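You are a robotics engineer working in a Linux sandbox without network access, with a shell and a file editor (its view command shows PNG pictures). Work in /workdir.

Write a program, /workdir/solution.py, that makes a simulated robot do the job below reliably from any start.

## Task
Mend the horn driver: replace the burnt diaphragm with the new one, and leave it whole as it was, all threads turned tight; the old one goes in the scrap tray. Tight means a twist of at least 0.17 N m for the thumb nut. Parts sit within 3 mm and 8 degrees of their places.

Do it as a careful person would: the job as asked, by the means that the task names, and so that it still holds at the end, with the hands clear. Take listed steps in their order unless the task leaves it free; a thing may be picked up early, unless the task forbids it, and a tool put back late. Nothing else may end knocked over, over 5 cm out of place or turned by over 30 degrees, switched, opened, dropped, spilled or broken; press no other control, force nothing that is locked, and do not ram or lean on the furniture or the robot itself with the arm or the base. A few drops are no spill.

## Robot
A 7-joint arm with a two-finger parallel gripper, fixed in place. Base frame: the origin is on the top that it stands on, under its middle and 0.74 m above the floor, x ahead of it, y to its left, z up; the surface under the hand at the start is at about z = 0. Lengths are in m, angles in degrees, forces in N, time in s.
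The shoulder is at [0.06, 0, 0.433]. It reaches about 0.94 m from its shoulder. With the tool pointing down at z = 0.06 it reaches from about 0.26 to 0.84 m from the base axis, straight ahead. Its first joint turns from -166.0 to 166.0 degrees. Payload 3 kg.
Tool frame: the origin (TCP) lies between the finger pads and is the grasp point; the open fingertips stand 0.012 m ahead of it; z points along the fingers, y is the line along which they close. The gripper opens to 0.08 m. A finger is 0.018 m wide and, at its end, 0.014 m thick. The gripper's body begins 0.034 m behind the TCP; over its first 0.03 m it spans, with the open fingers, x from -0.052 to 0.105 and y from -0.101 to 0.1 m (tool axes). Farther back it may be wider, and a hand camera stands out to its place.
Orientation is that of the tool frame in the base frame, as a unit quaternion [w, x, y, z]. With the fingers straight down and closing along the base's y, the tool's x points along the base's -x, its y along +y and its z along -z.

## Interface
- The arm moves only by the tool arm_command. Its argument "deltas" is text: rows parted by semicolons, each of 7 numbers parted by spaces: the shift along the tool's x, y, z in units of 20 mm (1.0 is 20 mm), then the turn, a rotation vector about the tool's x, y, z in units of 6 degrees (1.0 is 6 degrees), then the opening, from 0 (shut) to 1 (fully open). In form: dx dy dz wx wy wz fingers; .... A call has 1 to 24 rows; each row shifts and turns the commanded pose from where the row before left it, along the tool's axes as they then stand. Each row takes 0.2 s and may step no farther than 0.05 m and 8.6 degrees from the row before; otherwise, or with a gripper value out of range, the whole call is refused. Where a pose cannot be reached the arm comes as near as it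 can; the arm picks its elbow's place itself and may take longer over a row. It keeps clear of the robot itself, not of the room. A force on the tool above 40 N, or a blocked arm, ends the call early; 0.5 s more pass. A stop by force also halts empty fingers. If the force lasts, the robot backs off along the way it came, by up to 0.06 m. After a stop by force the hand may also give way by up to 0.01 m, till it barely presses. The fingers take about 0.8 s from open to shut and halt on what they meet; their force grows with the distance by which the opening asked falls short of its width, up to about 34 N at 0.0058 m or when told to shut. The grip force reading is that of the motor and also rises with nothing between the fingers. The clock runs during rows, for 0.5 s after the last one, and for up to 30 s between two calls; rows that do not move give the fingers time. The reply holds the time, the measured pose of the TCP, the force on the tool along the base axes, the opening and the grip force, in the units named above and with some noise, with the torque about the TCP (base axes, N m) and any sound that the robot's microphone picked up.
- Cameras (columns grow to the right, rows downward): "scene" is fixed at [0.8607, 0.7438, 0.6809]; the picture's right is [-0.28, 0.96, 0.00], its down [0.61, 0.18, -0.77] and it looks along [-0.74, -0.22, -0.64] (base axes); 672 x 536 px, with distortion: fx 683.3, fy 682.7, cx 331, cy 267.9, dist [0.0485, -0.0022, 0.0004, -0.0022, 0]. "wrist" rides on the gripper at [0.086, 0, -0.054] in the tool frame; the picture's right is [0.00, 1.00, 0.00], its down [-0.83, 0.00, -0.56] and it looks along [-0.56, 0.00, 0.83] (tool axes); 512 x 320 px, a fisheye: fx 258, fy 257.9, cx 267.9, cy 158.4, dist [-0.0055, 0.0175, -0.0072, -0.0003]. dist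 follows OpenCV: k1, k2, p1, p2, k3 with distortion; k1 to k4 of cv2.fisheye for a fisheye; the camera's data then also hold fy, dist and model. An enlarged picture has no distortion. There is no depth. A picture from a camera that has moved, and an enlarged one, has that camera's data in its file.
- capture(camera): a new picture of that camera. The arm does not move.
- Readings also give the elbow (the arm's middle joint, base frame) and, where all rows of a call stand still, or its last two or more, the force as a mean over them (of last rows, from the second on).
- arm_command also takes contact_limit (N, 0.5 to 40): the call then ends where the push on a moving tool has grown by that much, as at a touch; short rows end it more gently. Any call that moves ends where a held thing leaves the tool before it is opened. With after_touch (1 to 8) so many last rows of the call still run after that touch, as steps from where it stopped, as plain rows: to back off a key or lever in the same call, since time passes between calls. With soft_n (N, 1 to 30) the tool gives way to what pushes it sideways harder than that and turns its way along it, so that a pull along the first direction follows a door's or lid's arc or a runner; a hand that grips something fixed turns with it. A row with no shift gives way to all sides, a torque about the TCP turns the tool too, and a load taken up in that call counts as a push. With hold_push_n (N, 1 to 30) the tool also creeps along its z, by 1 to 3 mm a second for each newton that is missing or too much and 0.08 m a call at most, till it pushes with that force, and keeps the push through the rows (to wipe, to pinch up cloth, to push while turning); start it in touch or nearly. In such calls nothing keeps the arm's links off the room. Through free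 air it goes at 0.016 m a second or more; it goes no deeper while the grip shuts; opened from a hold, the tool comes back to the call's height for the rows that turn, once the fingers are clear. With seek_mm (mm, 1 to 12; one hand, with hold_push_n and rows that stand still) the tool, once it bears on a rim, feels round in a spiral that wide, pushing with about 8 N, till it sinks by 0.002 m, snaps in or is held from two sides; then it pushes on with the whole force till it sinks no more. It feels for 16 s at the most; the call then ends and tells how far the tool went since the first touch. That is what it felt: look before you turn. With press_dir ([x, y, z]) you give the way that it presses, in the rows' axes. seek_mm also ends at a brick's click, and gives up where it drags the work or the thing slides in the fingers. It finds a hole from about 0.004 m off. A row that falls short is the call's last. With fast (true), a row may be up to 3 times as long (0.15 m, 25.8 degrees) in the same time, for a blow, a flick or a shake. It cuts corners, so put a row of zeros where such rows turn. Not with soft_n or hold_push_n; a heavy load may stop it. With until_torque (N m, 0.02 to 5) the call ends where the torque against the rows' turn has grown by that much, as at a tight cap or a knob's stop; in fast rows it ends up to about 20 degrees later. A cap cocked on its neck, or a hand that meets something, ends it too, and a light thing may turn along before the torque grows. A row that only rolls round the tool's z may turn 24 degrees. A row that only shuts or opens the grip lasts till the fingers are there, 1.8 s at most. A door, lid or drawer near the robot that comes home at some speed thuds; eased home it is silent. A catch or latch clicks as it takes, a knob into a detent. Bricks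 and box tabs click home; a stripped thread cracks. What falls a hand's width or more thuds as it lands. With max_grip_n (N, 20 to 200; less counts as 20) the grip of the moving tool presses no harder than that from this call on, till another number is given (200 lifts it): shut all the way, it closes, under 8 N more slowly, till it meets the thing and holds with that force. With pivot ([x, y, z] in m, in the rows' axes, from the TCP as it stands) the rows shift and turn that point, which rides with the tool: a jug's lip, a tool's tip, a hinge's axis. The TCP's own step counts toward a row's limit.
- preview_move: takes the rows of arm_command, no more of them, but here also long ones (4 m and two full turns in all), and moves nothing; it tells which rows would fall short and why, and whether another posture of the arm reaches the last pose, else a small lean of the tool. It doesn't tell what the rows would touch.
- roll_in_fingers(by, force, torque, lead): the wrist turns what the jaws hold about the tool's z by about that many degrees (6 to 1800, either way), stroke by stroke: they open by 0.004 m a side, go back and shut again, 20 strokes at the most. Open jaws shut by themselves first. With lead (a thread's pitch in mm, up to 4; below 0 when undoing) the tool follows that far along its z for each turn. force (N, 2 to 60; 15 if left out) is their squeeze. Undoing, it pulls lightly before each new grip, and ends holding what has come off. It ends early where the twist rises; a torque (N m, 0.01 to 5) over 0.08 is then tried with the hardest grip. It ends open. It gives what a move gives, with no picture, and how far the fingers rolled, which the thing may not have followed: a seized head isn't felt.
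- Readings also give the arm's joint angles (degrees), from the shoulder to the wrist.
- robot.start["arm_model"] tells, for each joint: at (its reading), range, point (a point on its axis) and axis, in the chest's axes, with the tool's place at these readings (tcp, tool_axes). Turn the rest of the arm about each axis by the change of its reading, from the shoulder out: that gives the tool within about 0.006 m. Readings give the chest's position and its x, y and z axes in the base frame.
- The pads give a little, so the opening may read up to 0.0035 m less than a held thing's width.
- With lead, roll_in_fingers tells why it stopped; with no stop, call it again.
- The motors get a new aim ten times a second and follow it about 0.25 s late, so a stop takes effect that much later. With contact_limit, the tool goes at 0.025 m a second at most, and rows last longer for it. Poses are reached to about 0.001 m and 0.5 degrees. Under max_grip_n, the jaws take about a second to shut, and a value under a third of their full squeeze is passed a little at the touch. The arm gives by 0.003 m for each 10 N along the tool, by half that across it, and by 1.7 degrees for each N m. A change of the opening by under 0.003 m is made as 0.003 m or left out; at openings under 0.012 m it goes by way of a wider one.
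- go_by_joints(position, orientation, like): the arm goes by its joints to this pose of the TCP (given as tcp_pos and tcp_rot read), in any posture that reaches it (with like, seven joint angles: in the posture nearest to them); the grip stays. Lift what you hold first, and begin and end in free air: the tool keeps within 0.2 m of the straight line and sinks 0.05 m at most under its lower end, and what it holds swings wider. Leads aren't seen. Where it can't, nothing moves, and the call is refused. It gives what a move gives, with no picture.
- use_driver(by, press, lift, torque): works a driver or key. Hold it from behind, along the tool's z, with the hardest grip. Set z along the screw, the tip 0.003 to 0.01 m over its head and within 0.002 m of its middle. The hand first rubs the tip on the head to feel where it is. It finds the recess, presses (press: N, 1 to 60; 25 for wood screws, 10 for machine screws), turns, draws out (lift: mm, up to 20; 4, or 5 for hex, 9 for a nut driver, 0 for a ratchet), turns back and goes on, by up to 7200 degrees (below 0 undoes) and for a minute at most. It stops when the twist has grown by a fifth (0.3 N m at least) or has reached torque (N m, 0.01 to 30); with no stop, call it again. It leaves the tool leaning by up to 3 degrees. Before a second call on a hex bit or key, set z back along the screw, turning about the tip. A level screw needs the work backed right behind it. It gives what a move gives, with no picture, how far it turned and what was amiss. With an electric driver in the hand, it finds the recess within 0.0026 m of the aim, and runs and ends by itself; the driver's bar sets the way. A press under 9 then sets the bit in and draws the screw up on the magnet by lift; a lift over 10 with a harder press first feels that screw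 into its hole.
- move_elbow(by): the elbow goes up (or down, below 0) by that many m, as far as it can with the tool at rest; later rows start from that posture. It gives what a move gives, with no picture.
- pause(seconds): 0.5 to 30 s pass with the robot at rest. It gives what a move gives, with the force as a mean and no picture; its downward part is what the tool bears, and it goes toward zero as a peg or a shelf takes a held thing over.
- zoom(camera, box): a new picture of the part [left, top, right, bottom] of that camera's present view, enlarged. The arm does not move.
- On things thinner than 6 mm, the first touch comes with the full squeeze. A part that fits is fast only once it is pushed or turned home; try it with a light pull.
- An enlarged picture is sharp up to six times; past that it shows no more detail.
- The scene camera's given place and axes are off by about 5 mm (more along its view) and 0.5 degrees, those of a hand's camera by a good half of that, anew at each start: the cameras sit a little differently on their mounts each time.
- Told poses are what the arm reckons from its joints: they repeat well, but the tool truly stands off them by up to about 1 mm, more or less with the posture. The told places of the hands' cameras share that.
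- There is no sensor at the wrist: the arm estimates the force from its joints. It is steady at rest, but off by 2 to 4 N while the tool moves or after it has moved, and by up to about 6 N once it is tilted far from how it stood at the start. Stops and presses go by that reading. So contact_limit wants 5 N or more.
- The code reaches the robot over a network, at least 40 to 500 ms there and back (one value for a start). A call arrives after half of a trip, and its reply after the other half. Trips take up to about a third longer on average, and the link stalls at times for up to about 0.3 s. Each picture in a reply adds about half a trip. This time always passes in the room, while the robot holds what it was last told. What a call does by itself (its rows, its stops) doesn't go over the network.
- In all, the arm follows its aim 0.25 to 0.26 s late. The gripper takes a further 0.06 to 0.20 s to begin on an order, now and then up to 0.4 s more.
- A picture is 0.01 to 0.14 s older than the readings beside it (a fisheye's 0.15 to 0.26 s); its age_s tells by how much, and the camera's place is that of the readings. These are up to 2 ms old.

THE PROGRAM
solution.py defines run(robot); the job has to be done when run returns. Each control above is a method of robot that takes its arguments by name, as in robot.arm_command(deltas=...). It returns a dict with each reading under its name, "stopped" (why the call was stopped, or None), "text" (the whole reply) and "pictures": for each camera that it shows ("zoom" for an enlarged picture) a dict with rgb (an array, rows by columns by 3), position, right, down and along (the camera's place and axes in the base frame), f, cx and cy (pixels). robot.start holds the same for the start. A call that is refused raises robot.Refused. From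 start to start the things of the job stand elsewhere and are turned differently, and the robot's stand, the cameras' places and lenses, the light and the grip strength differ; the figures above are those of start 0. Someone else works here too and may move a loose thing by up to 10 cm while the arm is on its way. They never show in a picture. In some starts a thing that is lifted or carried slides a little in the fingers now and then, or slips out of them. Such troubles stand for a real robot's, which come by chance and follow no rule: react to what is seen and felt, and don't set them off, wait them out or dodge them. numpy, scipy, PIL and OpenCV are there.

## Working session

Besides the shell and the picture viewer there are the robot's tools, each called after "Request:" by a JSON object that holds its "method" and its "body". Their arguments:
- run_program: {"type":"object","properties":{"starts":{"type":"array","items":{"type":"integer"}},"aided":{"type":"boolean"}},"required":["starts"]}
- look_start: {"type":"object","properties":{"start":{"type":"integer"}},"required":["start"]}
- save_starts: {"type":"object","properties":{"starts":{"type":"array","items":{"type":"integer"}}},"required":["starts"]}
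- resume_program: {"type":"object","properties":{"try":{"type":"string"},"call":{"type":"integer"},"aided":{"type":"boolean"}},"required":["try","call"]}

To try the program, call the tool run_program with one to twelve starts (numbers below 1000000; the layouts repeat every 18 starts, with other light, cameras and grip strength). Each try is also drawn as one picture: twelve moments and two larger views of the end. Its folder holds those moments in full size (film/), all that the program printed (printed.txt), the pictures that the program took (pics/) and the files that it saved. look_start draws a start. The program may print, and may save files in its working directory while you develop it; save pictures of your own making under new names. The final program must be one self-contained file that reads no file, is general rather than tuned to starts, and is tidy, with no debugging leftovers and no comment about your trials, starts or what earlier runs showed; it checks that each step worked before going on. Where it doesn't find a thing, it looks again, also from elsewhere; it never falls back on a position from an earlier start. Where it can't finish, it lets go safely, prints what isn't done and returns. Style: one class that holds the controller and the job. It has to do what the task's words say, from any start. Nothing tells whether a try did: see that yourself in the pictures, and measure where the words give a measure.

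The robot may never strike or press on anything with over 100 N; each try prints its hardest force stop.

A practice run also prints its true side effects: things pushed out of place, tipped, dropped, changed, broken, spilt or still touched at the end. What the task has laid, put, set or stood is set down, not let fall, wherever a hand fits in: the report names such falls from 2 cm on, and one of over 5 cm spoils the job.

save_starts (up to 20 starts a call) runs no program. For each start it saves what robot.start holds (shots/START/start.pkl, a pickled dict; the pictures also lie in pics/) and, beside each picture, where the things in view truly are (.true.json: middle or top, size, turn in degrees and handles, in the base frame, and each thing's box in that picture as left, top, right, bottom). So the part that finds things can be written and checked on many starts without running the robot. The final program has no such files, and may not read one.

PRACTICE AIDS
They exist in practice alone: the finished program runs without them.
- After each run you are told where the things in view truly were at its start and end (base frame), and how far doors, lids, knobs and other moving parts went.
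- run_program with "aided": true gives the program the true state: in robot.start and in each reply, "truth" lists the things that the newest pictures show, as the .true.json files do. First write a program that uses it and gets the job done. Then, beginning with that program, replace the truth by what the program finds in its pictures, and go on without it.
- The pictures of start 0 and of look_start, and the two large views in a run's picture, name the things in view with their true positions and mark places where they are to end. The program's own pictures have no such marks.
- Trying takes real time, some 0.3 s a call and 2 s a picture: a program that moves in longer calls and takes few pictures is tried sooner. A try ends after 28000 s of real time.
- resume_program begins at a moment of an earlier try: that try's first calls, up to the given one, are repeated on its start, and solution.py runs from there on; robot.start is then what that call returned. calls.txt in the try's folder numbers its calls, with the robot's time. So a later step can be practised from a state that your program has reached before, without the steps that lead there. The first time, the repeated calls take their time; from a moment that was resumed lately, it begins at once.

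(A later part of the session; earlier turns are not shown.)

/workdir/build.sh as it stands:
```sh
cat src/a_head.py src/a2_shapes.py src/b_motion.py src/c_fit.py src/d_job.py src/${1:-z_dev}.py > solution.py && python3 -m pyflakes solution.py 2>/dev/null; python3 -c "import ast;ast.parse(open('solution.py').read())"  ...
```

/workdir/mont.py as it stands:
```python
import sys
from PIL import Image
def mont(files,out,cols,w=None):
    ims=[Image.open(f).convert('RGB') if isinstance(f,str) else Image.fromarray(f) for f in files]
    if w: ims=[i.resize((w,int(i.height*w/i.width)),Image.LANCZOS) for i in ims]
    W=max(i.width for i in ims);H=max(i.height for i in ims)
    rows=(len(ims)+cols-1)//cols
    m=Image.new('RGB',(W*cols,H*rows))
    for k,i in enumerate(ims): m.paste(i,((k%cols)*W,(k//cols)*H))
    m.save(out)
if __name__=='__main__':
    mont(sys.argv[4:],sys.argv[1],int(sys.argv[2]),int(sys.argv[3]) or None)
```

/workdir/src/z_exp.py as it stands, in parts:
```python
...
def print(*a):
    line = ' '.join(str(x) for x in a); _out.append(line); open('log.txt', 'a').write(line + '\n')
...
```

```bash
cd /workdir && awk '$1>=193 && $1<=226' runs/026_start10/joints.txt | cut -c1-170; echo; awk '$1>=264 && $1<=273' runs/026_start6/joints.txt | cut -c1-170; grep -A14 "put_on new" runs/026_start6/log.txt | cut -c1-150
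```

```text
194 arm_command [39.2, 38.2, -14.2, 172.7, -17.2, -30.8, 4.6] [0.2564, 0.0995, 0.055] [0.2731, 0.147, 0.6321] [0.4, 0.0, -0.9]
195 arm_command [29.8, 43.2, -3.0, 170.2, -3.7, -33.0, -7.4] [0.2564, 0.1002, 0.0334] [0.3021, 0.133, 0.607] [0.1, 1.8, -0.3]
196 arm_command [29.5, 44.4, -3.1, 169.4, -3.9, -33.5, -7.6] [0.2579, 0.0992, 0.0288] [0.3059, 0.1341, 0.6009] [-0.7, 0.0, 0.0]
197 arm_command [23.1, 45.3, 3.6, 168.6, 4.3, -32.8, -16.1] [0.2576, 0.0994, 0.0237] [0.318, 0.115, 0.597] [0.0, -0.1, -1.3]
198 arm_command [23.1, 45.3, 3.6, 168.6, 4.3, -32.8, -16.1] [0.2576, 0.0994, 0.0237] [0.318, 0.1161, 0.5972] [0.0, -0.1, -1.2]
199 arm_command [7.2, 36.0, 23.7, 173.1, 29.1, -29.2, -37.2] [0.2582, 0.0995, 0.067] [0.301, 0.0639, 0.6439] [0.9, 0.2, -1.0]
202 arm_command [113.2, 19.5, -73.0, 164.6, 37.8, 37.5, -40.9] [0.2866, 0.1225, 0.1551] [0.0819, 0.149, 0.7229] [-1.0, -0.5, -2.1]
203 arm_command [113.2, 19.5, -73.0, 164.6, 37.8, 37.5, -40.9] [0.2866, 0.1225, 0.155] [0.0819, 0.149, 0.7229] [-1.0, -0.5, -2.0]
204 arm_command [113.2, 19.5, -73.0, 164.6, 37.8, 37.5, -40.9] [0.2866, 0.1225, 0.155] [0.0819, 0.149, 0.7229] [-1.0, -0.5, -2.0]
206 arm_command [105.6, 21.0, -64.2, 163.9, 41.8, 35.3, -44.2] [0.2873, 0.1221, 0.1424] [0.0921, 0.1611, 0.7148] [-0.8, -0.2, -0.3]
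209 arm_command [92.5, 27.9, -48.9, 160.9, 54.0, 33.3, -52.4] [0.2873, 0.116, 0.1088] [0.1137, 0.199, 0.687] [0.1, -1.2, -0.3]
210 move_elbow [62.2, 17.6, -26.4, 163.8, 28.3, 23.1, -34.7] [0.2875, 0.116, 0.1089] [0.17, 0.13, 0.712] [-1.3, -1.9, -1.7]
213 arm_command [62.2, 17.6, -26.5, 163.8, 28.4, 23.2, -34.8] [0.2877, 0.1159, 0.1088] [0.17, 0.13, 0.712] [-1.6, -2.0, -1.8]
214 arm_command [0.7, 39.5, 29.8, 172.3, 35.3, -33.0, -51.2] [0.2566, 0.0992, 0.0658] [0.316, 0.0439, 0.6319] [0.0, 0.8, -1.0]
216 arm_command [18.6, 41.3, 9.2, 171.3, 11.2, -32.8, -29.0] [0.257, 0.1, 0.0428] [0.3111, 0.0991, 0.617] [-1.7, 0.3, -1.4]
217 arm_command [19.9, 41.3, 7.4, 171.5, 9.0, -32.8, -27.2] [0.2573, 0.0985, 0.0426] [0.3098, 0.1021, 0.6171] [-1.3, -0.1, -1.0]
218 arm_command [21.0, 41.2, 6.3, 171.5, 7.6, -32.9, -25.2] [0.2568, 0.0987, 0.0424] [0.3091, 0.1048, 0.6171] [-0.9, -0.4, -0.3]
219 arm_command [24.8, 42.4, 2.1, 170.9, 2.5, -33.3, -20.4] [0.2574, 0.0987, 0.0376] [0.3071, 0.117, 0.611] [-1.1, 0.1, -0.2]
220 arm_command [24.5, 42.1, 2.1, 170.8, 2.3, -32.5, -20.5] [0.2573, 0.0987, 0.0375] [0.3071, 0.1159, 0.6119] [-0.9, 0.1, -1.7]
221 arm_command [24.5, 42.1, 2.1, 170.8, 2.3, -32.5, -20.5] [0.2573, 0.0987, 0.0375] [0.3071, 0.1159, 0.6119] [-1.0, 0.1, -1.7]
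222 arm_command [-2.6, 34.8, 35.1, 173.7, 41.3, -29.6, -54.5] [0.2572, 0.0988, 0.0826] [0.2981, 0.037, 0.6542] [0.7, -0.8, 0.2]
224 arm_command [74.2, 9.1, -41.8, 166.2, 16.6, 28.1, -26.4] [0.2887, 0.1172, 0.1418] [0.1431, 0.0921, 0.7349] [0.6, 0.4, -1.6]

265 arm_command [29.7, 44.3, -12.0, 107.5, -3.0, 32.0, -68.0] [0.6496, 0.1722, 0.1003] [0.31, 0.1229, 0.6031] [-1.0, 0.8, 0.3]
266 arm_command [30.8, 47.7, -13.0, 106.2, -1.4, 30.0, -68.5] [0.649, 0.1727, 0.0766] [0.3169, 0.132, 0.586] [-0.4, -0.4, 0.0]
267 arm_command [30.8, 47.9, -13.0, 106.1, -1.3, 29.9, -68.5] [0.6492, 0.1727, 0.0755] [0.317, 0.1321, 0.5848] [0.3, -0.9, 0.1]
268 arm_command [30.3, 47.7, -12.5, 106.2, -1.1, 30.0, -69.0] [0.6485, 0.172, 0.0756] [0.3179, 0.1299, 0.5861] [-0.1, 0.2, -0.1]
269 arm_command [30.9, 47.7, -13.0, 106.3, -1.2, 30.0, -68.1] [0.6482, 0.1723, 0.0763] [0.3169, 0.132, 0.5859] [-0.5, -0.1, -0.5]
270 arm_command [30.4, 47.8, -12.7, 105.9, -1.2, 30.3, -68.8] [0.6495, 0.1721, 0.0759] [0.3179, 0.1301, 0.586] [-0.8, -0.1, -0.9]
271 arm_command [30.2, 49.0, -12.4, 105.4, -1.2, 29.6, -68.7] [0.6491, 0.1724, 0.0668] [0.3211, 0.131, 0.5788] [0.4, -0.7, 0.1]
272 arm_command [30.2, 49.0, -12.4, 105.4, -1.2, 29.6, -68.7] [0.649, 0.1724, 0.0668] [0.3211, 0.131, 0.5788] [-0.2, -0.8, -0.4]
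273 arm_command [31.2, 43.3, -12.9, 107.5, -2.1, 33.3, -68.1] [0.649, 0.1803, 0.1109] [0.305, 0.1271, 0.608] [0.1, -0.5, 0.5]
[202 410s] == step put_on new
[209 420s] loose new [794.3 262.3   8.9] yaw -68.9 tilt 0.6 sup 0.99 true [794. 262.   7.] yaw -69.0 tilt 0
[211 420s] grasp new [792.9 261.8  16.7] turn-az 181 lean [ 4.1 -9.7] gap 24.3
[220 440s] take new precheck 0.85 open 0.0513 grip 31.7 F [0.1, -0.5, 0.6]
[223 443s] held new [0.4 0.2 7.1] lean [  0.3 -10.5] yaw 89.7 sup 0.96 open 0.0513
[228 451s] driver [648.9 170.4   0. ] yaw -58.7 tilt 0.0 sup 0.75 pins 60 true [649. 170.  33.] yaw -179.0 tilt 0
[229 451s] held new [ 0.7 -0.6  7. ] lean [  0.3 -10.4] yaw 90.0 sup 0.95 open 0.0513
[236 463s] lower new [648.2 172.3  64.5] turn-az 75 lean [-10.4  -0.5] above 3.3 miss [0.5 0.7 0.1]
[240 467s] driver [649.2 170.7   0. ] yaw -58.7 tilt 0.0 sup 0.86 pins 60 true [649. 170.  33.] yaw -179.0 tilt 0
[241 467s] held new [0.6 0.3 7.1] lean [  0.5 -10.5] yaw 89.9 sup 0.97 open 0.0513
[249 478s] lower new [649.4 172.6  64.6] turn-az 75 lean [-10.5  -0.7] above 6.5 miss [ 0.8 -0.1 -0.1]
[253 481s] driver [649.3 170.3   0. ] yaw -58.8 tilt 0.0 sup 0.86 pins 60 true [649. 170.  33.] yaw -179.0 tilt 0
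[254 481s] held new [0.7 0.2 7.3] lean [  0.4 -10.5] yaw 89.9 sup 0.98 open 0.0513
[258 488s] lower new [650.1 172.3  64.7] turn-az 75 lean [-10.4  -0.7] above 6.4 miss [-0.5  0.3 -0. ]
[262 492s] driver [649.3 170.8   0. ] yaw -58.8 tilt 0.0 sup 0.85 pins 60 true [649. 170.  33.] yaw -179.0 tilt 0
```

```bash
cd /workdir && python3 - <<'EOF'
import re,glob,numpy as np
for f in sorted(glob.glob('runs/02[126]_start*/log.txt')):
    last=None
    for l in open(f):
        if ' take ' in l: last=None; first=True
        m=re.search(r'\[(\d+) \d+s\] held (.*?) \[(.*?)\] lean \[(.*?)\] yaw (\S+) sup (\S+)',l)
        if m:
            v=np.r_[np.array(m[3].split(),float),np.array(m[4].split(),float),float(m[5])]
            ref=last if last is not None else np.array([0,0,{'cover':6.5,'new':8,'burnt':8}.get(m[2],0.5),0,0,v[5]])
            if np.abs(v-ref)[:3].max()>2.3 or np.abs(v-ref)[3:].max()>3: print(f[5:17],m[1],m[2],'first' if last is None else 'later',ref,'->',v,m[6])
            last=v
EOF
```

```text
021_start1/l 154 burnt first [   0.     0.     8.     0.     0.  -135.5] -> [-9.000e-01 -1.000e-01  1.280e+01  3.000e-01  1.000e-01 -1.355e+02] 0.74
021_start1/l 223 new first [  0.    0.    8.    0.    0.  -90.4] -> [ -0.1  -0.4  14.7  -0.3   0.3 -90.4] 0.86
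021_start1/l 302 first nut first [   0.     0.     0.5    0.     0.  -159.8] -> [ 2.000e-01 -1.000e-01  6.900e+00  0.000e+00  5.000e-01 -1.598e+02] 0.89
021_start1/l 344 second nut first [   0.     0.     0.5    0.     0.  -139.9] -> [ 8.000e-01  1.000e-01  5.800e+00  1.000e-01 -5.000e-01 -1.399e+02] 0.83
021_start1/l 407 third nut first [   0.     0.     0.5    0.     0.  -119.9] -> [ 6.000e-01 -5.000e-01  5.800e+00 -2.000e-01 -1.000e-01 -1.199e+02] 0.88
021_start2/l 159 burnt first [  0.    0.    8.    0.    0.  -15.7] -> [ -1.   -0.4  17.2  -0.2   0.5 -15.7] 0.76
021_start2/l 282 new later [ -0.2  -0.5  10.    0.2  -0.1 -29.8] -> [ -0.6  -0.4   9.7   0.1  -0.  -24.1] 0.84
021_start2/l 292 new later [ -0.6  -0.4   9.7   0.1  -0.  -24.1] -> [ -0.7  -0.2  15.8  -0.2  -0.  -24.2] 0.80
021_start2/l 395 first nut first [0.  0.  0.5 0.  0.  5.4] -> [-0.1 -0.5  6.5  0.2  0.   5.4] 0.82
021_start2/l 502 third nut first [ 0.   0.   0.5  0.   0.  35. ] -> [-0.4 -0.3  5.7  0.  -0.1 35. ] 0.86
021_start5/l 125 cover first [   0.     0.     6.5    0.     0.  -150.5] -> [-1.000e-01 -1.000e-01  1.150e+01  0.000e+00 -2.100e+00 -1.505e+02] 0.67
021_start5/l 191 burnt first [   0.    0.    8.    0.    0. -136.] -> [  -0.6    0.3   13.6    0.     0.2 -136. ] 0.75
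021_start5/l 321 cover first [   0.     0.     6.5    0.     0.  -150.5] -> [ 8.000e-01  1.000e-01  1.150e+01 -3.000e-01 -1.900e+00 -1.505e+02] 0.68
021_start5/l 351 first nut first [  0.    0.    0.5   0.    0.  -60.3] -> [  0.1   0.5   6.   -0.1   0.1 -60.3] 0.84
021_start5/l 410 second nut first [  0.    0.    0.5   0.    0.  125. ] -> [ 2.00e-01  3.00e-01  5.40e+00 -1.00e-01 -5.00e-01  1.25e+02] 0.84
021_start5/l 453 third nut first [   0.     0.     0.5    0.     0.  -125.1] -> [   0.7    0.7    6.3   -0.    -0.6 -125.1] 0.93
021_start7/l 205 burnt first [   0.     0.     8.     0.     0.  -144.4] -> [-4.000e-01  1.000e-01  1.740e+01  4.000e-01 -1.000e-01 -1.444e+02] 0.73
021_start7/l 240 new first [ 0.   0.   8.   0.   0.  30.1] -> [-0.4  0.5 11.3  0.1 -7.4 30.1] 0.86
021_start7/l 309 cover first [  0.    0.    6.5   0.    0.  -30. ] -> [ -0.1  -0.   11.6   0.1  -0.2 -30. ] 0.80
021_start7/l 338 first nut first [  0.    0.    0.5   0.    0.  140.2] -> [  0.7  -0.    5.8  -0.    0.2 140.2] 0.85
021_start7/l 411 second nut first [   0.     0.     0.5    0.     0.  -139.7] -> [-3.000e-01 -6.000e-01  7.000e+00  1.000e-01 -6.000e-01 -1.397e+02] 0.89
022_start0/l 201 burnt first [   0.     0.     8.     0.     0.  -144.7] -> [-2.000e-01  6.000e-01  1.280e+01 -1.000e-01  2.000e-01 -1.447e+02] 0.94
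022_start0/l 236 new first [   0.     0.     8.     0.     0.  -115.2] -> [   0.3    0.8   11.9    0.2    5.  -115.2] 0.97
022_start2/l 193 burnt first [  0.    0.    8.    0.    0.  -11.8] -> [ -0.8  -0.1  11.1  -0.    0.4 -11.8] 0.86
022_start2/l 242 new later [-0.9  0.   7.9 -0.   0.2 90.6] -> [-0.6 -0.4 13.4 -0.1  0.3 90. ] 0.99
022_start3/l 104 second nut first [  0.    0.    0.5   0.    0.  -74.5] -> [ -0.   -0.4  -0.5  -0.1   3.2 -74.5] 0.90
022_start3/l 206 burnt first [  0.    0.    8.    0.    0.  -11.8] -> [  0.1   0.4  10.8   0.2   0.4 -11.8] 0.89
022_start3/l 242 new first [  0.    0.    8.    0.    0.  138.1] -> [-2.000e-01  1.000e-01  7.000e+00 -2.000e-01  2.000e+01  1.381e+02] 0.99
022_start3/l 787 third nut later [ 1.7 -0.4  0.1  0.   0.3 10.2] -> [ 2.  -0.5  1.1 -0.1  3.5 10.2] 0.88
022_start4/l 199 cover first [ 0.   0.   6.5  0.   0.  89.9] -> [ 0.1  0.1 14.7 -0.  -0.2 89.9] 0.80
022_start4/l 228 burnt first [  0.    0.    8.    0.    0.  112.3] -> [  0.3   0.2  12.3  -0.2  -0.2 112.3] 0.81
026_start0/l 227 new first [  0.    0.    8.    0.    0.  -49.5] -> [ -0.4   0.2   7.2  -0.   25.4 -49.5] 0.82
026_start0/l 253 new later [ -0.1   0.5   7.3  -0.1  -0.  -89.8] -> [  0.1   0.4  13.4   0.1  -0.  -90.1] 0.97
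026_start10/ 270 new first [  0.   0.   8.   0.   0. -31.] -> [  0.3   0.3   8.1  -0.1  15.2 -31. ] 0.98
026_start11/ 142 third nut first [  0.    0.    0.5   0.    0.  134.9] -> [ 1.300e+00 -1.000e-01  8.000e-01 -4.000e-01 -3.100e+00  1.349e+02] 0.86
026_start12/ 100 second nut first [  0.    0.    0.5   0.    0.  126.1] -> [  2.5  -0.   -2.3  -0.   -5.7 126.1] 0.88
026_start12/ 360 second nut first [ 0.   0.   0.5  0.   0.  -0.2] -> [ 1.1 -0.3 -0.2  0.4  4.9 -0.2] 0.89
026_start12/ 438 second nut later [ 2.1 -0.  -0.3  0.1  0.6 -0. ] -> [ 1.8  0.1  2.7  0.2  0.8 -0. ] 0.96
026_start12/ 545 second nut first [  0.    0.    0.5   0.    0.  105.8] -> [-3.400e+00  1.000e-01  7.600e+00 -1.200e+00  1.401e+02  1.058e+02] 0.78
026_start12/ 577 second nut first [ 0.   0.   0.5  0.   0.  94.4] -> [ 5.8  0.1  0.6 -0.2 30.7 94.4] 0.81
026_start13/ 222 new first [  0.    0.    8.    0.    0.  -94.5] -> [ -0.2  -0.1   8.4   0.3  15.5 -94.5] 0.98
026_start13/ 508 third nut later [  2.5  -0.4  -1.    0.2   0.9 -90.1] -> [  3.6  -0.3  -1.5   0.2   4.2 -90.1] 0.89
026_start6/l 99 second nut first [  0.    0.    0.5   0.    0.  177.4] -> [ 1.500e+00  1.000e-01 -1.500e+00 -1.000e-01  3.200e+00  1.774e+02] 0.94
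026_start6/l 223 new first [ 0.   0.   8.   0.   0.  89.7] -> [  0.4   0.2   7.1   0.3 -10.5  89.7] 0.96
026_start8/l 222 new first [ 0.   0.   8.   0.   0.  89.9] -> [ 0.4 -0.   7.7  0.2 -4.8 89.9] 0.97
026_start9/l 230 new first [  0.    0.    8.    0.    0.  -85.5] -> [ -0.2  -0.3   6.8  -0.2  25.5 -85.5] 0.91
```

```bash
cd /workdir && cat > solution.py <<'EOF'
def run(robot):
    print(robot.start['text'][-500:])
    r = robot.arm_command(deltas=';'.join(['0 0 0.1375 0 0 0 0.775'] * 8), contact_limit=7)
    print({k: v for k, v in r.items() if k not in ('pictures', 'truth')})
    r = robot.preview_move(deltas='0 0 0.85 0 0 0 0.775'); print(r['text'])
    r = robot.arm_command(deltas=';'.join(['0 0 0.1375 0 0 0 0.775'] * 6))
    print(r['text'])
EOF
```

```text
(no output)
```

Request:
{"method": "resume_program", "body": {"try": "026_start10", "call": 218, "aided": true}}

```text
start 10: the program ran to its end; ended at 448 s after 3 calls; force stops 0; side effects: none; picture: runs/027_start10/film.png
truly, at the start (base frame, m): new diaphragm middle [0.789, 0.062, 0.013], turned 176.0 degrees; driver cover middle [0.55, 0.119, 0.063], turned 180.0 degrees; thumb nut middle [0.55, 0.074, 0.073], turned 180.0 degrees; thumb nut middle [0.59, 0.143, 0.073], turned 180.0 degrees; thumb nut middle [0.51, 0.143, 0.073], turned 180.0 degrees; scrap top [0.25, 0.1, 0.004], turned 176.0 degrees; driver leaflet middle [0.434, -0.144, 0.133], turned -170.0 degrees; driver magnet middle [0.55, 0.12, 0.033], turned 180.0 degrees; scrap tray middle [0.25, 0.1, 0.014], turned 176.0 degrees; cork rest middle [0.745, 0.023, 0.009], turned -157.0 degrees
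truly, at the end (base frame, m): new diaphragm middle [0.789, 0.062, 0.013], turned 176.0 degrees; driver cover middle [0.589, 0.336, 0.011], turned -177.0 degrees; thumb nut middle [0.409, 0.196, 0.016], turned 43.0 degrees; thumb nut middle [0.47, 0.259, 0.016], turned 6.0 degrees; thumb nut middle [0.657, 0.238, 0.016], turned 24.0 degrees; burnt diaphragm middle [0.257, 0.099, 0.011], turned 128.0 degrees; scrap top [0.25, 0.1, 0.004], turned 176.0 degrees; scrap tray middle [0.25, 0.1, 0.014], turned 176.0 degrees; driver magnet middle [0.55, 0.12, 0.033], turned -180.0 degrees; driver leaflet middle [0.434, -0.144, 0.133], turned -170.0 degrees
time_s: 445.1
tcp_pos: [0.2565, 0.0988, 0.0425]
tcp_rot: [0.0, -0.38, 0.925, 0.0]
force: [-0.9, -0.4, -0.3]
wrist_torque: [0.0, -0.04, -0.08]
opening: 0.062
grip_force: 0.1
joint angles: [21.0, 41.2, 6.3, 171.5, 7.6, -32.9, -25.2]
elbow: [0.309, 0.1049, 0.6169]
joints allow a turn about the tool's z of: [150.0, -60.0]
chest position: [-0.0, 0.0002, 0.433]
chest axes: [[1.0, 0.0, 0.0], [0.0, 1.0, 0.0], [0.0, 0.0, 1.0]]
{'stopped': None, 'text': "time_s: 446.4\ntcp_pos: [0.2572, 0.0987, 0.0376]\ntcp_rot: [0.0, -0.38, 0.925, 0.0]\nforce: [-1.1, 0.1, -0.2]\nwrist_torque: [-0.08, -0.07, -0.02]\nopening: 0.062\ngrip_force: 0.0\njoint angles: [24.8, 42.4, 2.1, 170.9, 2.5, -33.3, -20.4]\nelbow: [0.3068, 0.117, 0.6109]\nout of reach, approached as far as the arm can: row 3 (row 3: joint 6 at its end (1 is at the shoulder); short by 0.003 m and 0.0 degrees)\njoints allow a turn about the tool's z of: [150.0, -40.0]\nchest position: [-0.0, 0.0002, 0.433]\nchest axes: [[1.0, 0.0, 0.0], [0.0, 1.0, 0.0], [0.0, 0.0, 1.0]]", 'time_s': 446.4, 'tcp_pos': [0.2572, 0.0987, 0.0376], 'tcp_rot': [0.0, -0.38, 0.925, 0.0], 'force': [-1.1, 0.1, -0.2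], 'wrist_torque': [-0.08, -0.07, -0.02], 'opening': 0.062, 'grip_force': 0.0, 'joint angles': [24.8, 42.4, 2.1, 170.9, 2.5, -33.3, -20.4], 'elbow': [0.3068, 0.117, 0.6109], 'out of reach, approached as far as the arm can': 'row 3 (row 3: joint 6 at its end (1 is at the shoulder); short by 0.003 m and 0.0 degrees)', "joints allow a turn about the tool's z of": [150.0, -40.0], 'chest position': [-0.0, 0.0002, 0.433], 'chest axes': [[1.0, 0.0, 0.0], [0.0, 1.0, 0.0], [0.0, 0.0, 1.0]]}
would fall short: row 1 (row 1: joint 6 at its end (1 is at the shoulder); short by 0.013 m and 0.0 degrees; another posture of the arm reaches the last pose)
time_s: 447.7
tcp_pos: [0.2572, 0.0993, 0.0325]
tcp_rot: [-0.005, -0.379, 0.925, 0.002]
force: [0.4, -1.5, -2.0]
wrist_torque: [0.01, 0.09, -0.03]
opening: 0.062
grip_force: 0.0
joint angles: [28.8, 43.2, -2.7, 170.0, -3.9, -32.6, -14.5]
elbow: [0.3039, 0.13, 0.607]
out of reach, approached as far as the arm can: row 3 (row 3: joint 6 at its end (1 is at the shoulder); short by 0.004 m and 0.0 degrees)
joints allow a turn about the tool's z of: [150.0, -10.0]
chest position: [-0.0, 0.0002, 0.433]
chest axes: [[1.0, 0.0, 0.0], [0.0, 1.0, 0.0], [0.0, 0.0, 1.0]]
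```

```bash
cd /workdir && ls runs/026_start12/pics | head -5; python3 - <<'EOF'
import re,glob,numpy as np
rows=[]
for f in sorted(glob.glob('runs/02[26]_start*/log.txt')):
    for l in open(f):
        if ' take ' in l: n=0; first=None
        m=re.search(r'\[(\d+) \d+s\] held (.*? nut) \[(.*?)\] lean \[(.*?)\] yaw (\S+) sup (\S+)',l)
        if m:
            v=np.r_[np.array(m[3].split(),float),np.array(m[4].split(),float)]
            if first is None: first=v
        m=re.search(r'lower (.*? nut) \[(.*?)\] turn-az 163 .* above (\S+) miss \[(.*?)\]',l)
        if m and float(m[2].split()[2])>80:
            n+=1; z=float(m[2].split()[2])
            print(f[5:16],m[1][:3],n,'first',first[[0,2]],'held',v,'above',m[3],'touch z %.1f'%(z+float(m[3])),'miss',m[4])
EOF
```

```text
000_scene.json
000_scene.png
000_wrist.json
000_wrist.png
001_wrist.json
022_start2/ fir 1 first [ 0.2 -0.4] held [ 0.8  0.3 -0.9 -0.4  0.7] above 1.5 touch z 88.9 miss -0.1  1.   0.2
022_start2/ sec 1 first [ 0.5 -0.1] held [ 0.4 -0.3  0.8 -0.2  0.6] above 1.9 touch z 91.0 miss 0.6 0.3 0.1
022_start2/ thi 1 first [ 0.8 -0.4] held [ 0.7 -0.3 -0.8 -0.   1. ] above 1.6 touch z 89.1 miss  0.3 -0.5  0.1
022_start3/ fir 1 first [ 1.2 -0.1] held [ 1.6 -0.2 -0.6 -0.   0.7] above 2.0 touch z 89.7 miss -0.1 -0.8 -0. 
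022_start3/ sec 1 first [ 1.4 -1. ] held [ 1.4 -0.5 -0.9 -0.2  0.8] above 1.0 touch z 88.4 miss -0.7 -0.4  0.1
022_start3/ thi 1 first [ 0.1 -0.4] held [ 0.8 -0.2 -1.  -0.2  0.6] above 3.4 touch z 90.7 miss  0.3  0.  -0. 
022_start3/ thi 2 first [ 0.1 -0.4] held [ 0.6 -0.3 -0.8 -0.3  0.6] above 3.1 touch z 90.6 miss 0.1 0.  0.2
022_start3/ thi 3 first [ 0.1 -0.4] held [ 0.  -0.5 -0.5 -0.3  0.6] above 2.2 touch z 90.0 miss  0.5 -0.9  0.1
022_start3/ thi 4 first [ 0.1 -0.4] held [ 0.7 -0.4  0.5 -0.4  0.8] above 3.0 touch z 91.8 miss -0.2  0.1 -0.1
022_start3/ thi 5 first [ 0.1 -0.4] held [ 0.8 -0.4  0.7 -0.5  0.9] above 2.7 touch z 91.7 miss  0.   0.4 -0.2
022_start3/ thi 6 first [ 0.1 -0.4] held [ 0.9 -0.3  0.4 -0.5  1. ] above 3.0 touch z 91.7 miss  0.  -0.1  0.2
022_start3/ thi 1 first [ 1.4 -0.1] held [ 1.3 -0.3 -0.  -0.1  0.4] above 2.9 touch z 91.2 miss -0.4  0.3  0.2
022_start3/ thi 2 first [ 1.4 -0.1] held [ 1.7 -0.4  0.1  0.   0.3] above 2.2 touch z 90.6 miss  0.6 -1.   0.3
022_start3/ thi 3 first [ 1.4 -0.1] held [ 2.  -0.5  1.1 -0.1  3.5] above 2.9 touch z 92.2 miss  0.   0.1 -0.2
022_start3/ thi 4 first [ 1.4 -0.1] held [ 1.6 -0.4  1.1 -0.2  3.7] above 3.1 touch z 92.5 miss 0.1 0.5 0.4
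022_start3/ thi 5 first [ 1.4 -0.1] held [ 1.9 -0.6  0.9 -0.3  3.6] above 3.3 touch z 92.5 miss -0.  -0.5 -0. 
022_start3/ thi 6 first [ 1.4 -0.1] held [ 1.4 -0.5  1.3 -0.4  3.6] above 2.7 touch z 92.2 miss  1.1 -0.6 -0. 
022_start3/ thi 1 first [ 1.8 -0.3] held [ 1.6 -0.4 -0.8 -0.4  0.3] above 3.3 touch z 90.8 miss -0.2 -0.1 -0.2
022_start3/ thi 2 first [ 1.8 -0.3] held [ 2.3 -0.3 -1.1 -0.5  0.3] above 3.7 touch z 90.9 miss -0.1  0.  -0.2
022_start3/ thi 3 first [ 1.8 -0.3] held [ 1.7 -0.5 -0.3 -0.5  0.2] above 2.8 touch z 90.8 miss  0.1  0.3 -0.2
022_start3/ thi 4 first [ 1.8 -0.3] held [ 1.5 -0.3 -0.8 -0.5  0.2] above 3.3 touch z 90.8 miss  0.3  0.1 -0.2
022_start3/ thi 5 first [ 1.8 -0.3] held [ 1.6 -0.4 -0.7 -0.5  0.1] above 3.1 touch z 90.7 miss 0.1 0.2 0.3
022_start3/ thi 6 first [ 1.8 -0.3] held [ 1.7 -0.5 -0.6 -0.5  0.1] above 2.9 touch z 90.6 miss  0.2  0.5 -0.2
022_start3/ thi 1 first [ 0.8 -1.1] held [ 0.9 -0.3 -1.  -0.2  0.4] above 2.9 touch z 90.2 miss -0.2  0.1 -0.2
022_start3/ thi 2 first [ 0.8 -1.1] held [ 1.1 -0.4 -1.2 -0.2  0.3] above 3.2 touch z 90.3 miss -0.1 -0.2 -0.1
022_start3/ thi 3 first [ 0.8 -1.1] held [ 0.8 -0.4 -1.1 -0.2  0.3] above 3.0 touch z 90.2 miss  0.   0.1 -0.2
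022_start3/ thi 4 first [ 0.8 -1.1] held [ 1.  -0.4 -1.1 -0.2  0.2] above 3.0 touch z 90.2 miss -0.3  0.2  0.3
022_start3/ thi 5 first [ 0.8 -1.1] held [ 0.7 -0.3 -1.1 -0.1  0.2] above 3.1 touch z 90.3 miss -0.3  0.1 -0.2
022_start3/ thi 6 first [ 0.8 -1.1] held [ 0.9 -0.2 -0.9 -0.   0.2] above 1.2 touch z 88.6 miss  0.5 -0.7 -0.2
022_start4/ fir 1 first [ 1.3 -1. ] held [ 1.4  0.  -0.6 -0.1  0.3] above 2.4 touch z 90.1 miss  0.  -1.1  0. 
022_start4/ fir 2 first [ 1.3 -1. ] held [-0.2  0.2 -1.6  0.1 -2.2] above 1.5 touch z 88.2 miss  0.3  0.6 -0.2
022_start4/ sec 1 first [ 0.3 -0.8] held [ 0.6  0.1 -1.1  0.5  0.6] above 1.1 touch z 88.3 miss -0.3 -0.2  0. 
022_start4/ thi 1 first [ 0.6 -0.2] held [ 1.   0.  -0.7 -0.1  0.6] above 1.5 touch z 89.1 miss  0.5 -0.3  0.4
026_start0/ fir 1 first [ 1.3 -0.8] held [ 1.3  0.3 -0.5  0.1  0.3] above 1.3 touch z 89.1 miss -0.3 -0.1  0. 
026_start0/ sec 1 first [ 1.5 -0.8] held [ 0.8  0.3 -0.5 -0.3  0.4] above 4.4 touch z 92.2 miss -0.6 -0.4 -0.1
026_start0/ sec 2 first [ 1.5 -0.8] held [ 0.4  0.3  0.4 -0.1  0. ] above 1.6 touch z 90.3 miss -0.5  0.2 -0. 
026_start0/ thi 1 first [ 1.6 -0.7] held [ 0.8  0.3 -1.2  0.  -0. ] above 1.9 touch z 89.0 miss  0.4 -0.   0.1
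026_start10 fir 1 first [ 0.7 -0.2] held [0.3 0.2 0.4 0.1 0.6] above 0.5 touch z 89.2 miss  0.   0.1 -0.2
026_start10 sec 1 first [0.9 0.5] held [0.9 0.4 0.7 0.2 0.7] above 0.9 touch z 89.9 miss -0.2 -0.6  0.2
026_start10 thi 1 first [ 1.3 -0.9] held [ 1.4  0.  -1.2  0.1  0.4] above 1.6 touch z 88.7 miss -0.3 -0.2  0.2
026_start11 fir 1 first [ 1.2 -0.5] held [ 1.2  0.1 -0.1  0.1  0.2] above 0.8 touch z 89.0 miss 0.2 0.2 0. 
026_start11 sec 1 first [ 1.1 -0.9] held [ 1.4 -0.4 -1.1 -0.1  0.7] above 3.2 touch z 90.4 miss  0.1 -0.4  0.1
026_start11 sec 2 first [ 1.1 -0.9] held [ 1.2 -0.2 -1.1 -0.1  0.7] above 1.9 touch z 89.1 miss  0.2 -0.1  0.1
026_start11 thi 1 first [ 1.2 -0.6] held [ 2.   0.2 -0.8  0.1  0.4] above 1.5 touch z 89.0 miss  1.1 -0.   0.1
026_start12 fir 1 first [ 1.2 -0.6] held [ 1.2  0.1 -1.2 -0.1  0.1] above 1.7 touch z 88.8 miss -0.7  0.5  0.2
026_start12 sec 1 first [ 1.1 -0.2] held [ 2.6  0.  -1.1  0.6  4.8] above 3.8 touch z 90.9 miss -0.   0.5  0.2
026_start12 sec 2 first [ 1.1 -0.2] held [ 2.2  0.4 -1.   0.7  4.9] above 3.7 touch z 90.9 miss 0.1 0.2 0.2
026_start12 sec 3 first [ 1.1 -0.2] held [ 2.9  0.2 -1.4  0.8  4.7] above 4.0 touch z 90.9 miss -0.3  0.5 -0.1
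026_start12 sec 4 first [ 1.1 -0.2] held [ 2.2  0.2 -0.9  0.9  4.8] above 2.4 touch z 89.7 miss -0.3  0.7 -0. 
026_start12 sec 1 first [ 2.1 -0.3] held [1.8 0.1 2.7 0.2 0.8] above 3.1 touch z 94.1 miss 0.2 0.1 0. 
026_start12 sec 2 first [ 2.1 -0.3] held [2.1 0.2 4.8 0.3 0.6] above 3.4 touch z 96.5 miss  0.3 -0.1 -0.1
026_start12 sec 3 first [ 2.1 -0.3] held [2.  0.3 4.6 0.3 0.6] above 3.5 touch z 96.4 miss -0.3  0.1  0.2
026_start12 sec 4 first [ 2.1 -0.3] held [2.3 0.2 4.8 0.4 0.6] above 2.8 touch z 95.9 miss -0.3  0.7 -0. 
026_start12 sec 5 first [ 2.1 -0.3] held [2.3 0.1 6.6 0.5 0.7] above 2.3 touch z 97.2 miss -0.6  0.5 -0. 
026_start12 sec 6 first [ 2.1 -0.3] held [2.2 0.1 7.6 0.5 0.6] above 3.7 touch z 99.6 miss -0.7  1.  -0.1
026_start12 sec 1 first [0.1 0.4] held [ 1.2  0.3 -0.8  0.1 -0.7] above 3.9 touch z 91.4 miss  0.5 -0.9 -0.3
026_start12 sec 2 first [0.1 0.4] held [ 1.   0.3 -0.4  0.3 -0.8] above 1.8 touch z 89.7 miss -0.1  0.5 -0.2
026_start12 thi 1 first [ 0.3 -0.4] held [ 0.9  0.3 -0.9 -0.3  0.4] above 3.2 touch z 90.6 miss -0.4 -0.2 -0. 
026_start12 thi 2 first [ 0.3 -0.4] held [ 1.3  0.1 -0.9 -0.2  0.6] above 1.4 touch z 88.8 miss  1.2 -0.7  0. 
026_start13 fir 1 first [ 0.3 -0.9] held [ 1.8 -0.4 -1.6 -0.4  0.3] above 3.7 touch z 90.4 miss 0.6 0.7 0. 
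026_start13 fir 2 first [ 0.3 -0.9] held [ 1.9 -0.4 -1.7 -0.5  0.3] above 3.9 touch z 90.5 miss  0.5 -0.1  0.1
026_start13 fir 3 first [ 0.3 -0.9] held [ 1.9 -0.3 -1.6 -0.5  0.2] above 1.1 touch z 87.8 miss  0.7 -0.4 -0.1
026_start13 sec 1 first [ 1.1 -1.4] held [ 1.6 -0.5 -1.7 -0.1  0.3] above 3.8 touch z 90.4 miss  0.1 -0.2  0.4
026_start13 sec 2 first [ 1.1 -1.4] held [ 1.5 -0.8 -1.7 -0.1  0.5] above 3.7 touch z 90.3 miss -0.  -0.4 -0.1
026_start13 sec 3 first [ 1.1 -1.4] held [ 1.4 -0.2 -1.7 -0.1  0.3] above 2.1 touch z 88.7 miss -0.2 -0.3 -0.1
026_start13 sec 4 first [ 1.1 -1.4] held [ 1.5 -0.5 -0.9 -0.3  0.4] above 3.2 touch z 90.6 miss  0.5 -0.2  0. 
026_start13 sec 5 first [ 1.1 -1.4] held [ 0.7 -0.5 -0.5 -0.4  0.7] above 1.1 touch z 88.9 miss -0.4 -0.6 -0.3
026_start13 thi 1 first [ 1.  -0.9] held [ 1.5 -0.5 -1.2  0.2  0.8] above 3.4 touch z 90.5 miss  0.5 -0.2  0. 
026_start13 thi 2 first [ 1.  -0.9] held [ 2.5 -0.4 -1.   0.2  0.9] above 3.0 touch z 90.3 miss  0.1 -0.3  0.1
026_start13 thi 3 first [ 1.  -0.9] held [ 3.6 -0.3 -1.5  0.2  4.2] above 1.6 touch z 88.3 miss  0.5 -0.6 -0.2
026_start6/ fir 1 first [ 1.  -0.9] held [ 0.8 -0.1 -0.7 -0.1  0.7] above 1.3 touch z 88.9 miss  0.5 -0.1 -0.1
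026_start6/ sec 1 first [ 0.3 -0.5] held [ 0.6  0.2 -0.3 -0.   0.4] above 1.0 touch z 89.0 miss -0.1 -0.  -0.2
026_start6/ thi 1 first [ 0.5 -0.9] held [ 1.1  0.4 -1.5 -0.1  0.2] above 2.9 touch z 89.7 miss  0.  -0.8 -0.1
026_start6/ thi 2 first [ 0.5 -0.9] held [ 1.3  0.4 -0.5  0.1  0.2] above 1.9 touch z 89.7 miss -0.5 -0.6  0.2
026_start8/ fir 1 first [ 0.4 -0.5] held [ 0.7  0.  -1.3  0.   0.7] above 1.5 touch z 88.5 miss 0.2 0.8 0.1
026_start8/ sec 1 first [ 1.2 -0.4] held [ 1.3  0.  -0.8  0.3  0.8] above 1.7 touch z 89.2 miss  0.3 -0.1  0.4
026_start8/ thi 1 first [-0.1 -0.7] held [-0.2  0.3 -0.1  0.2  0.8] above 1.0 touch z 89.2 miss  0.4 -0.5 -0.3
026_start9/ fir 1 first [ 0.3 -1.1] held [ 1.1  0.  -1.9  0.   0.8] above 3.8 touch z 90.2 miss -0.2  0.3 -0.2
026_start9/ fir 2 first [ 0.3 -1.1] held [ 1.1  0.2 -1.3  0.   0.7] above 3.3 touch z 90.3 miss  0.2 -0.2  0.1
026_start9/ fir 3 first [ 0.3 -1.1] held [ 1.3  0.  -1.4 -0.   0.6] above 1.3 touch z 88.2 miss -0.4 -0.5 -0.1
026_start9/ sec 1 first [ 1.3 -0.4] held [ 1.6  0.5 -0.1  0.1  0.7] above 1.4 touch z 89.6 miss  0.3 -0.8 -0.1
026_start9/ thi 1 first [ 1.3 -0.9] held [ 0.3  0.  -0.2 -0.   0.8] above 1.5 touch z 89.6 miss  0.8 -0.8  0.1
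```

```bash
cd /workdir && sh build.sh && cat src/t_fits.py; ls runs/026_start12/pics | wc -l
```

```text
1449 solution.py
import sys,pickle,glob,json,time; sys.path.append(".")
exec(open('solution.py').read().split('import pickle, time')[0])
from mont import mont
from PIL import Image
np.set_printoptions(suppress=True, linewidth=200, precision=2)
_idx={}
def pic(run,v,bal):
    if run not in _idx:
        _idx[run]=[(f,json.load(open(f))) for f in sorted(glob.glob(run+'/pics/*.json')) if 'true' not in f]
    f=min(_idx[run],key=lambda t:np.abs(np.array(t[1]['position'])-v['position']).sum()+abs(t[1]['f']-v['f'])+abs(t[1]['cx']-v['cx'])+np.abs(np.array(t[1]['along'])-v['along']).sum()+abs(t[1]['age_s']-v['age_s']))[0]
    v=dict(v); v['file']=f; v['rgb']=np.array(Image.open(f[:-4]+'png').convert('RGB')); v['image']=v['rgb'].astype(np.float32)/255/bal[0].astype(np.float32); v['hsv']=cv2.cvtColor(v['image'],cv2.COLOR_RGB2HSV); return v
def fits(run,want=None):
    for tag,n,shape,place,views,bal,sup,extra in pickle.load(open(run+'/fits.pkl','rb')):
        if want is None or want(tag,n,extra): yield dict(run=run,tag=tag,n=n,shape=shape,place=place,views=[pic(run,v,bal) for v in views],sup=sup,extra=extra)
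def draw(v,shape,place,scale=2,reach=0.0007):
    c,A=place; P,M,pc,b=outlines(shape,A.T@(v['eye']-c)); P=c+P@A.T; M=M@A.T; d,w=find_edges(v,v['image'],P,M,reach)
    im=cv2.resize(v['rgb'],None,fx=scale,fy=scale,interpolation=cv2.INTER_CUBIC)
    for u,dd,ww in zip(project(v,P),d,w):
        cv2.circle(im,tuple(((u+0.5)*scale-0.5).round().astype(int).tolist()),1,(0,255,0) if ww>0.15 and abs(dd)<0.6*reach else (255,0,255),-1)
    return im
def job():
    j=HornDriverJob.__new__(HornDriverJob); j.bodies={}; j.places={}; return j
if __name__=='__main__':
    ims=[]
    for a in sys.argv[3:]:
        run,ns=a.split(':'); ns=[int(x) for x in ns.split(',')]
        for f in fits('runs/'+run,lambda t,n,e:n in ns):
            for v in f['views']: ims.append(draw(v,f['shape'],f['place'])); print(f['tag'],f['n'],v['file'],v['rgb'].shape)
    w=int(sys.argv[2]); ims=[cv2.resize(i,(w,int(i.shape[0]*w/i.shape[1])),interpolation=cv2.INTER_AREA) for i in ims]
    mont(ims,'v/a.png',int(sys.argv[1]))
260
```

```bash
cd /workdir && python3 src/t_fits.py 2 760 026_start12:437,438 026_start13:507,508
```

```text
driver 437 runs/026_start12/pics/485_zoom.json (512, 512, 3)
held nut 438 runs/026_start12/pics/486_zoom.json (512, 512, 3)
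driver 507 runs/026_start13/pics/559_zoom.json (512, 512, 3)
held nut 508 runs/026_start13/pics/560_zoom.json (512, 512, 3)
```

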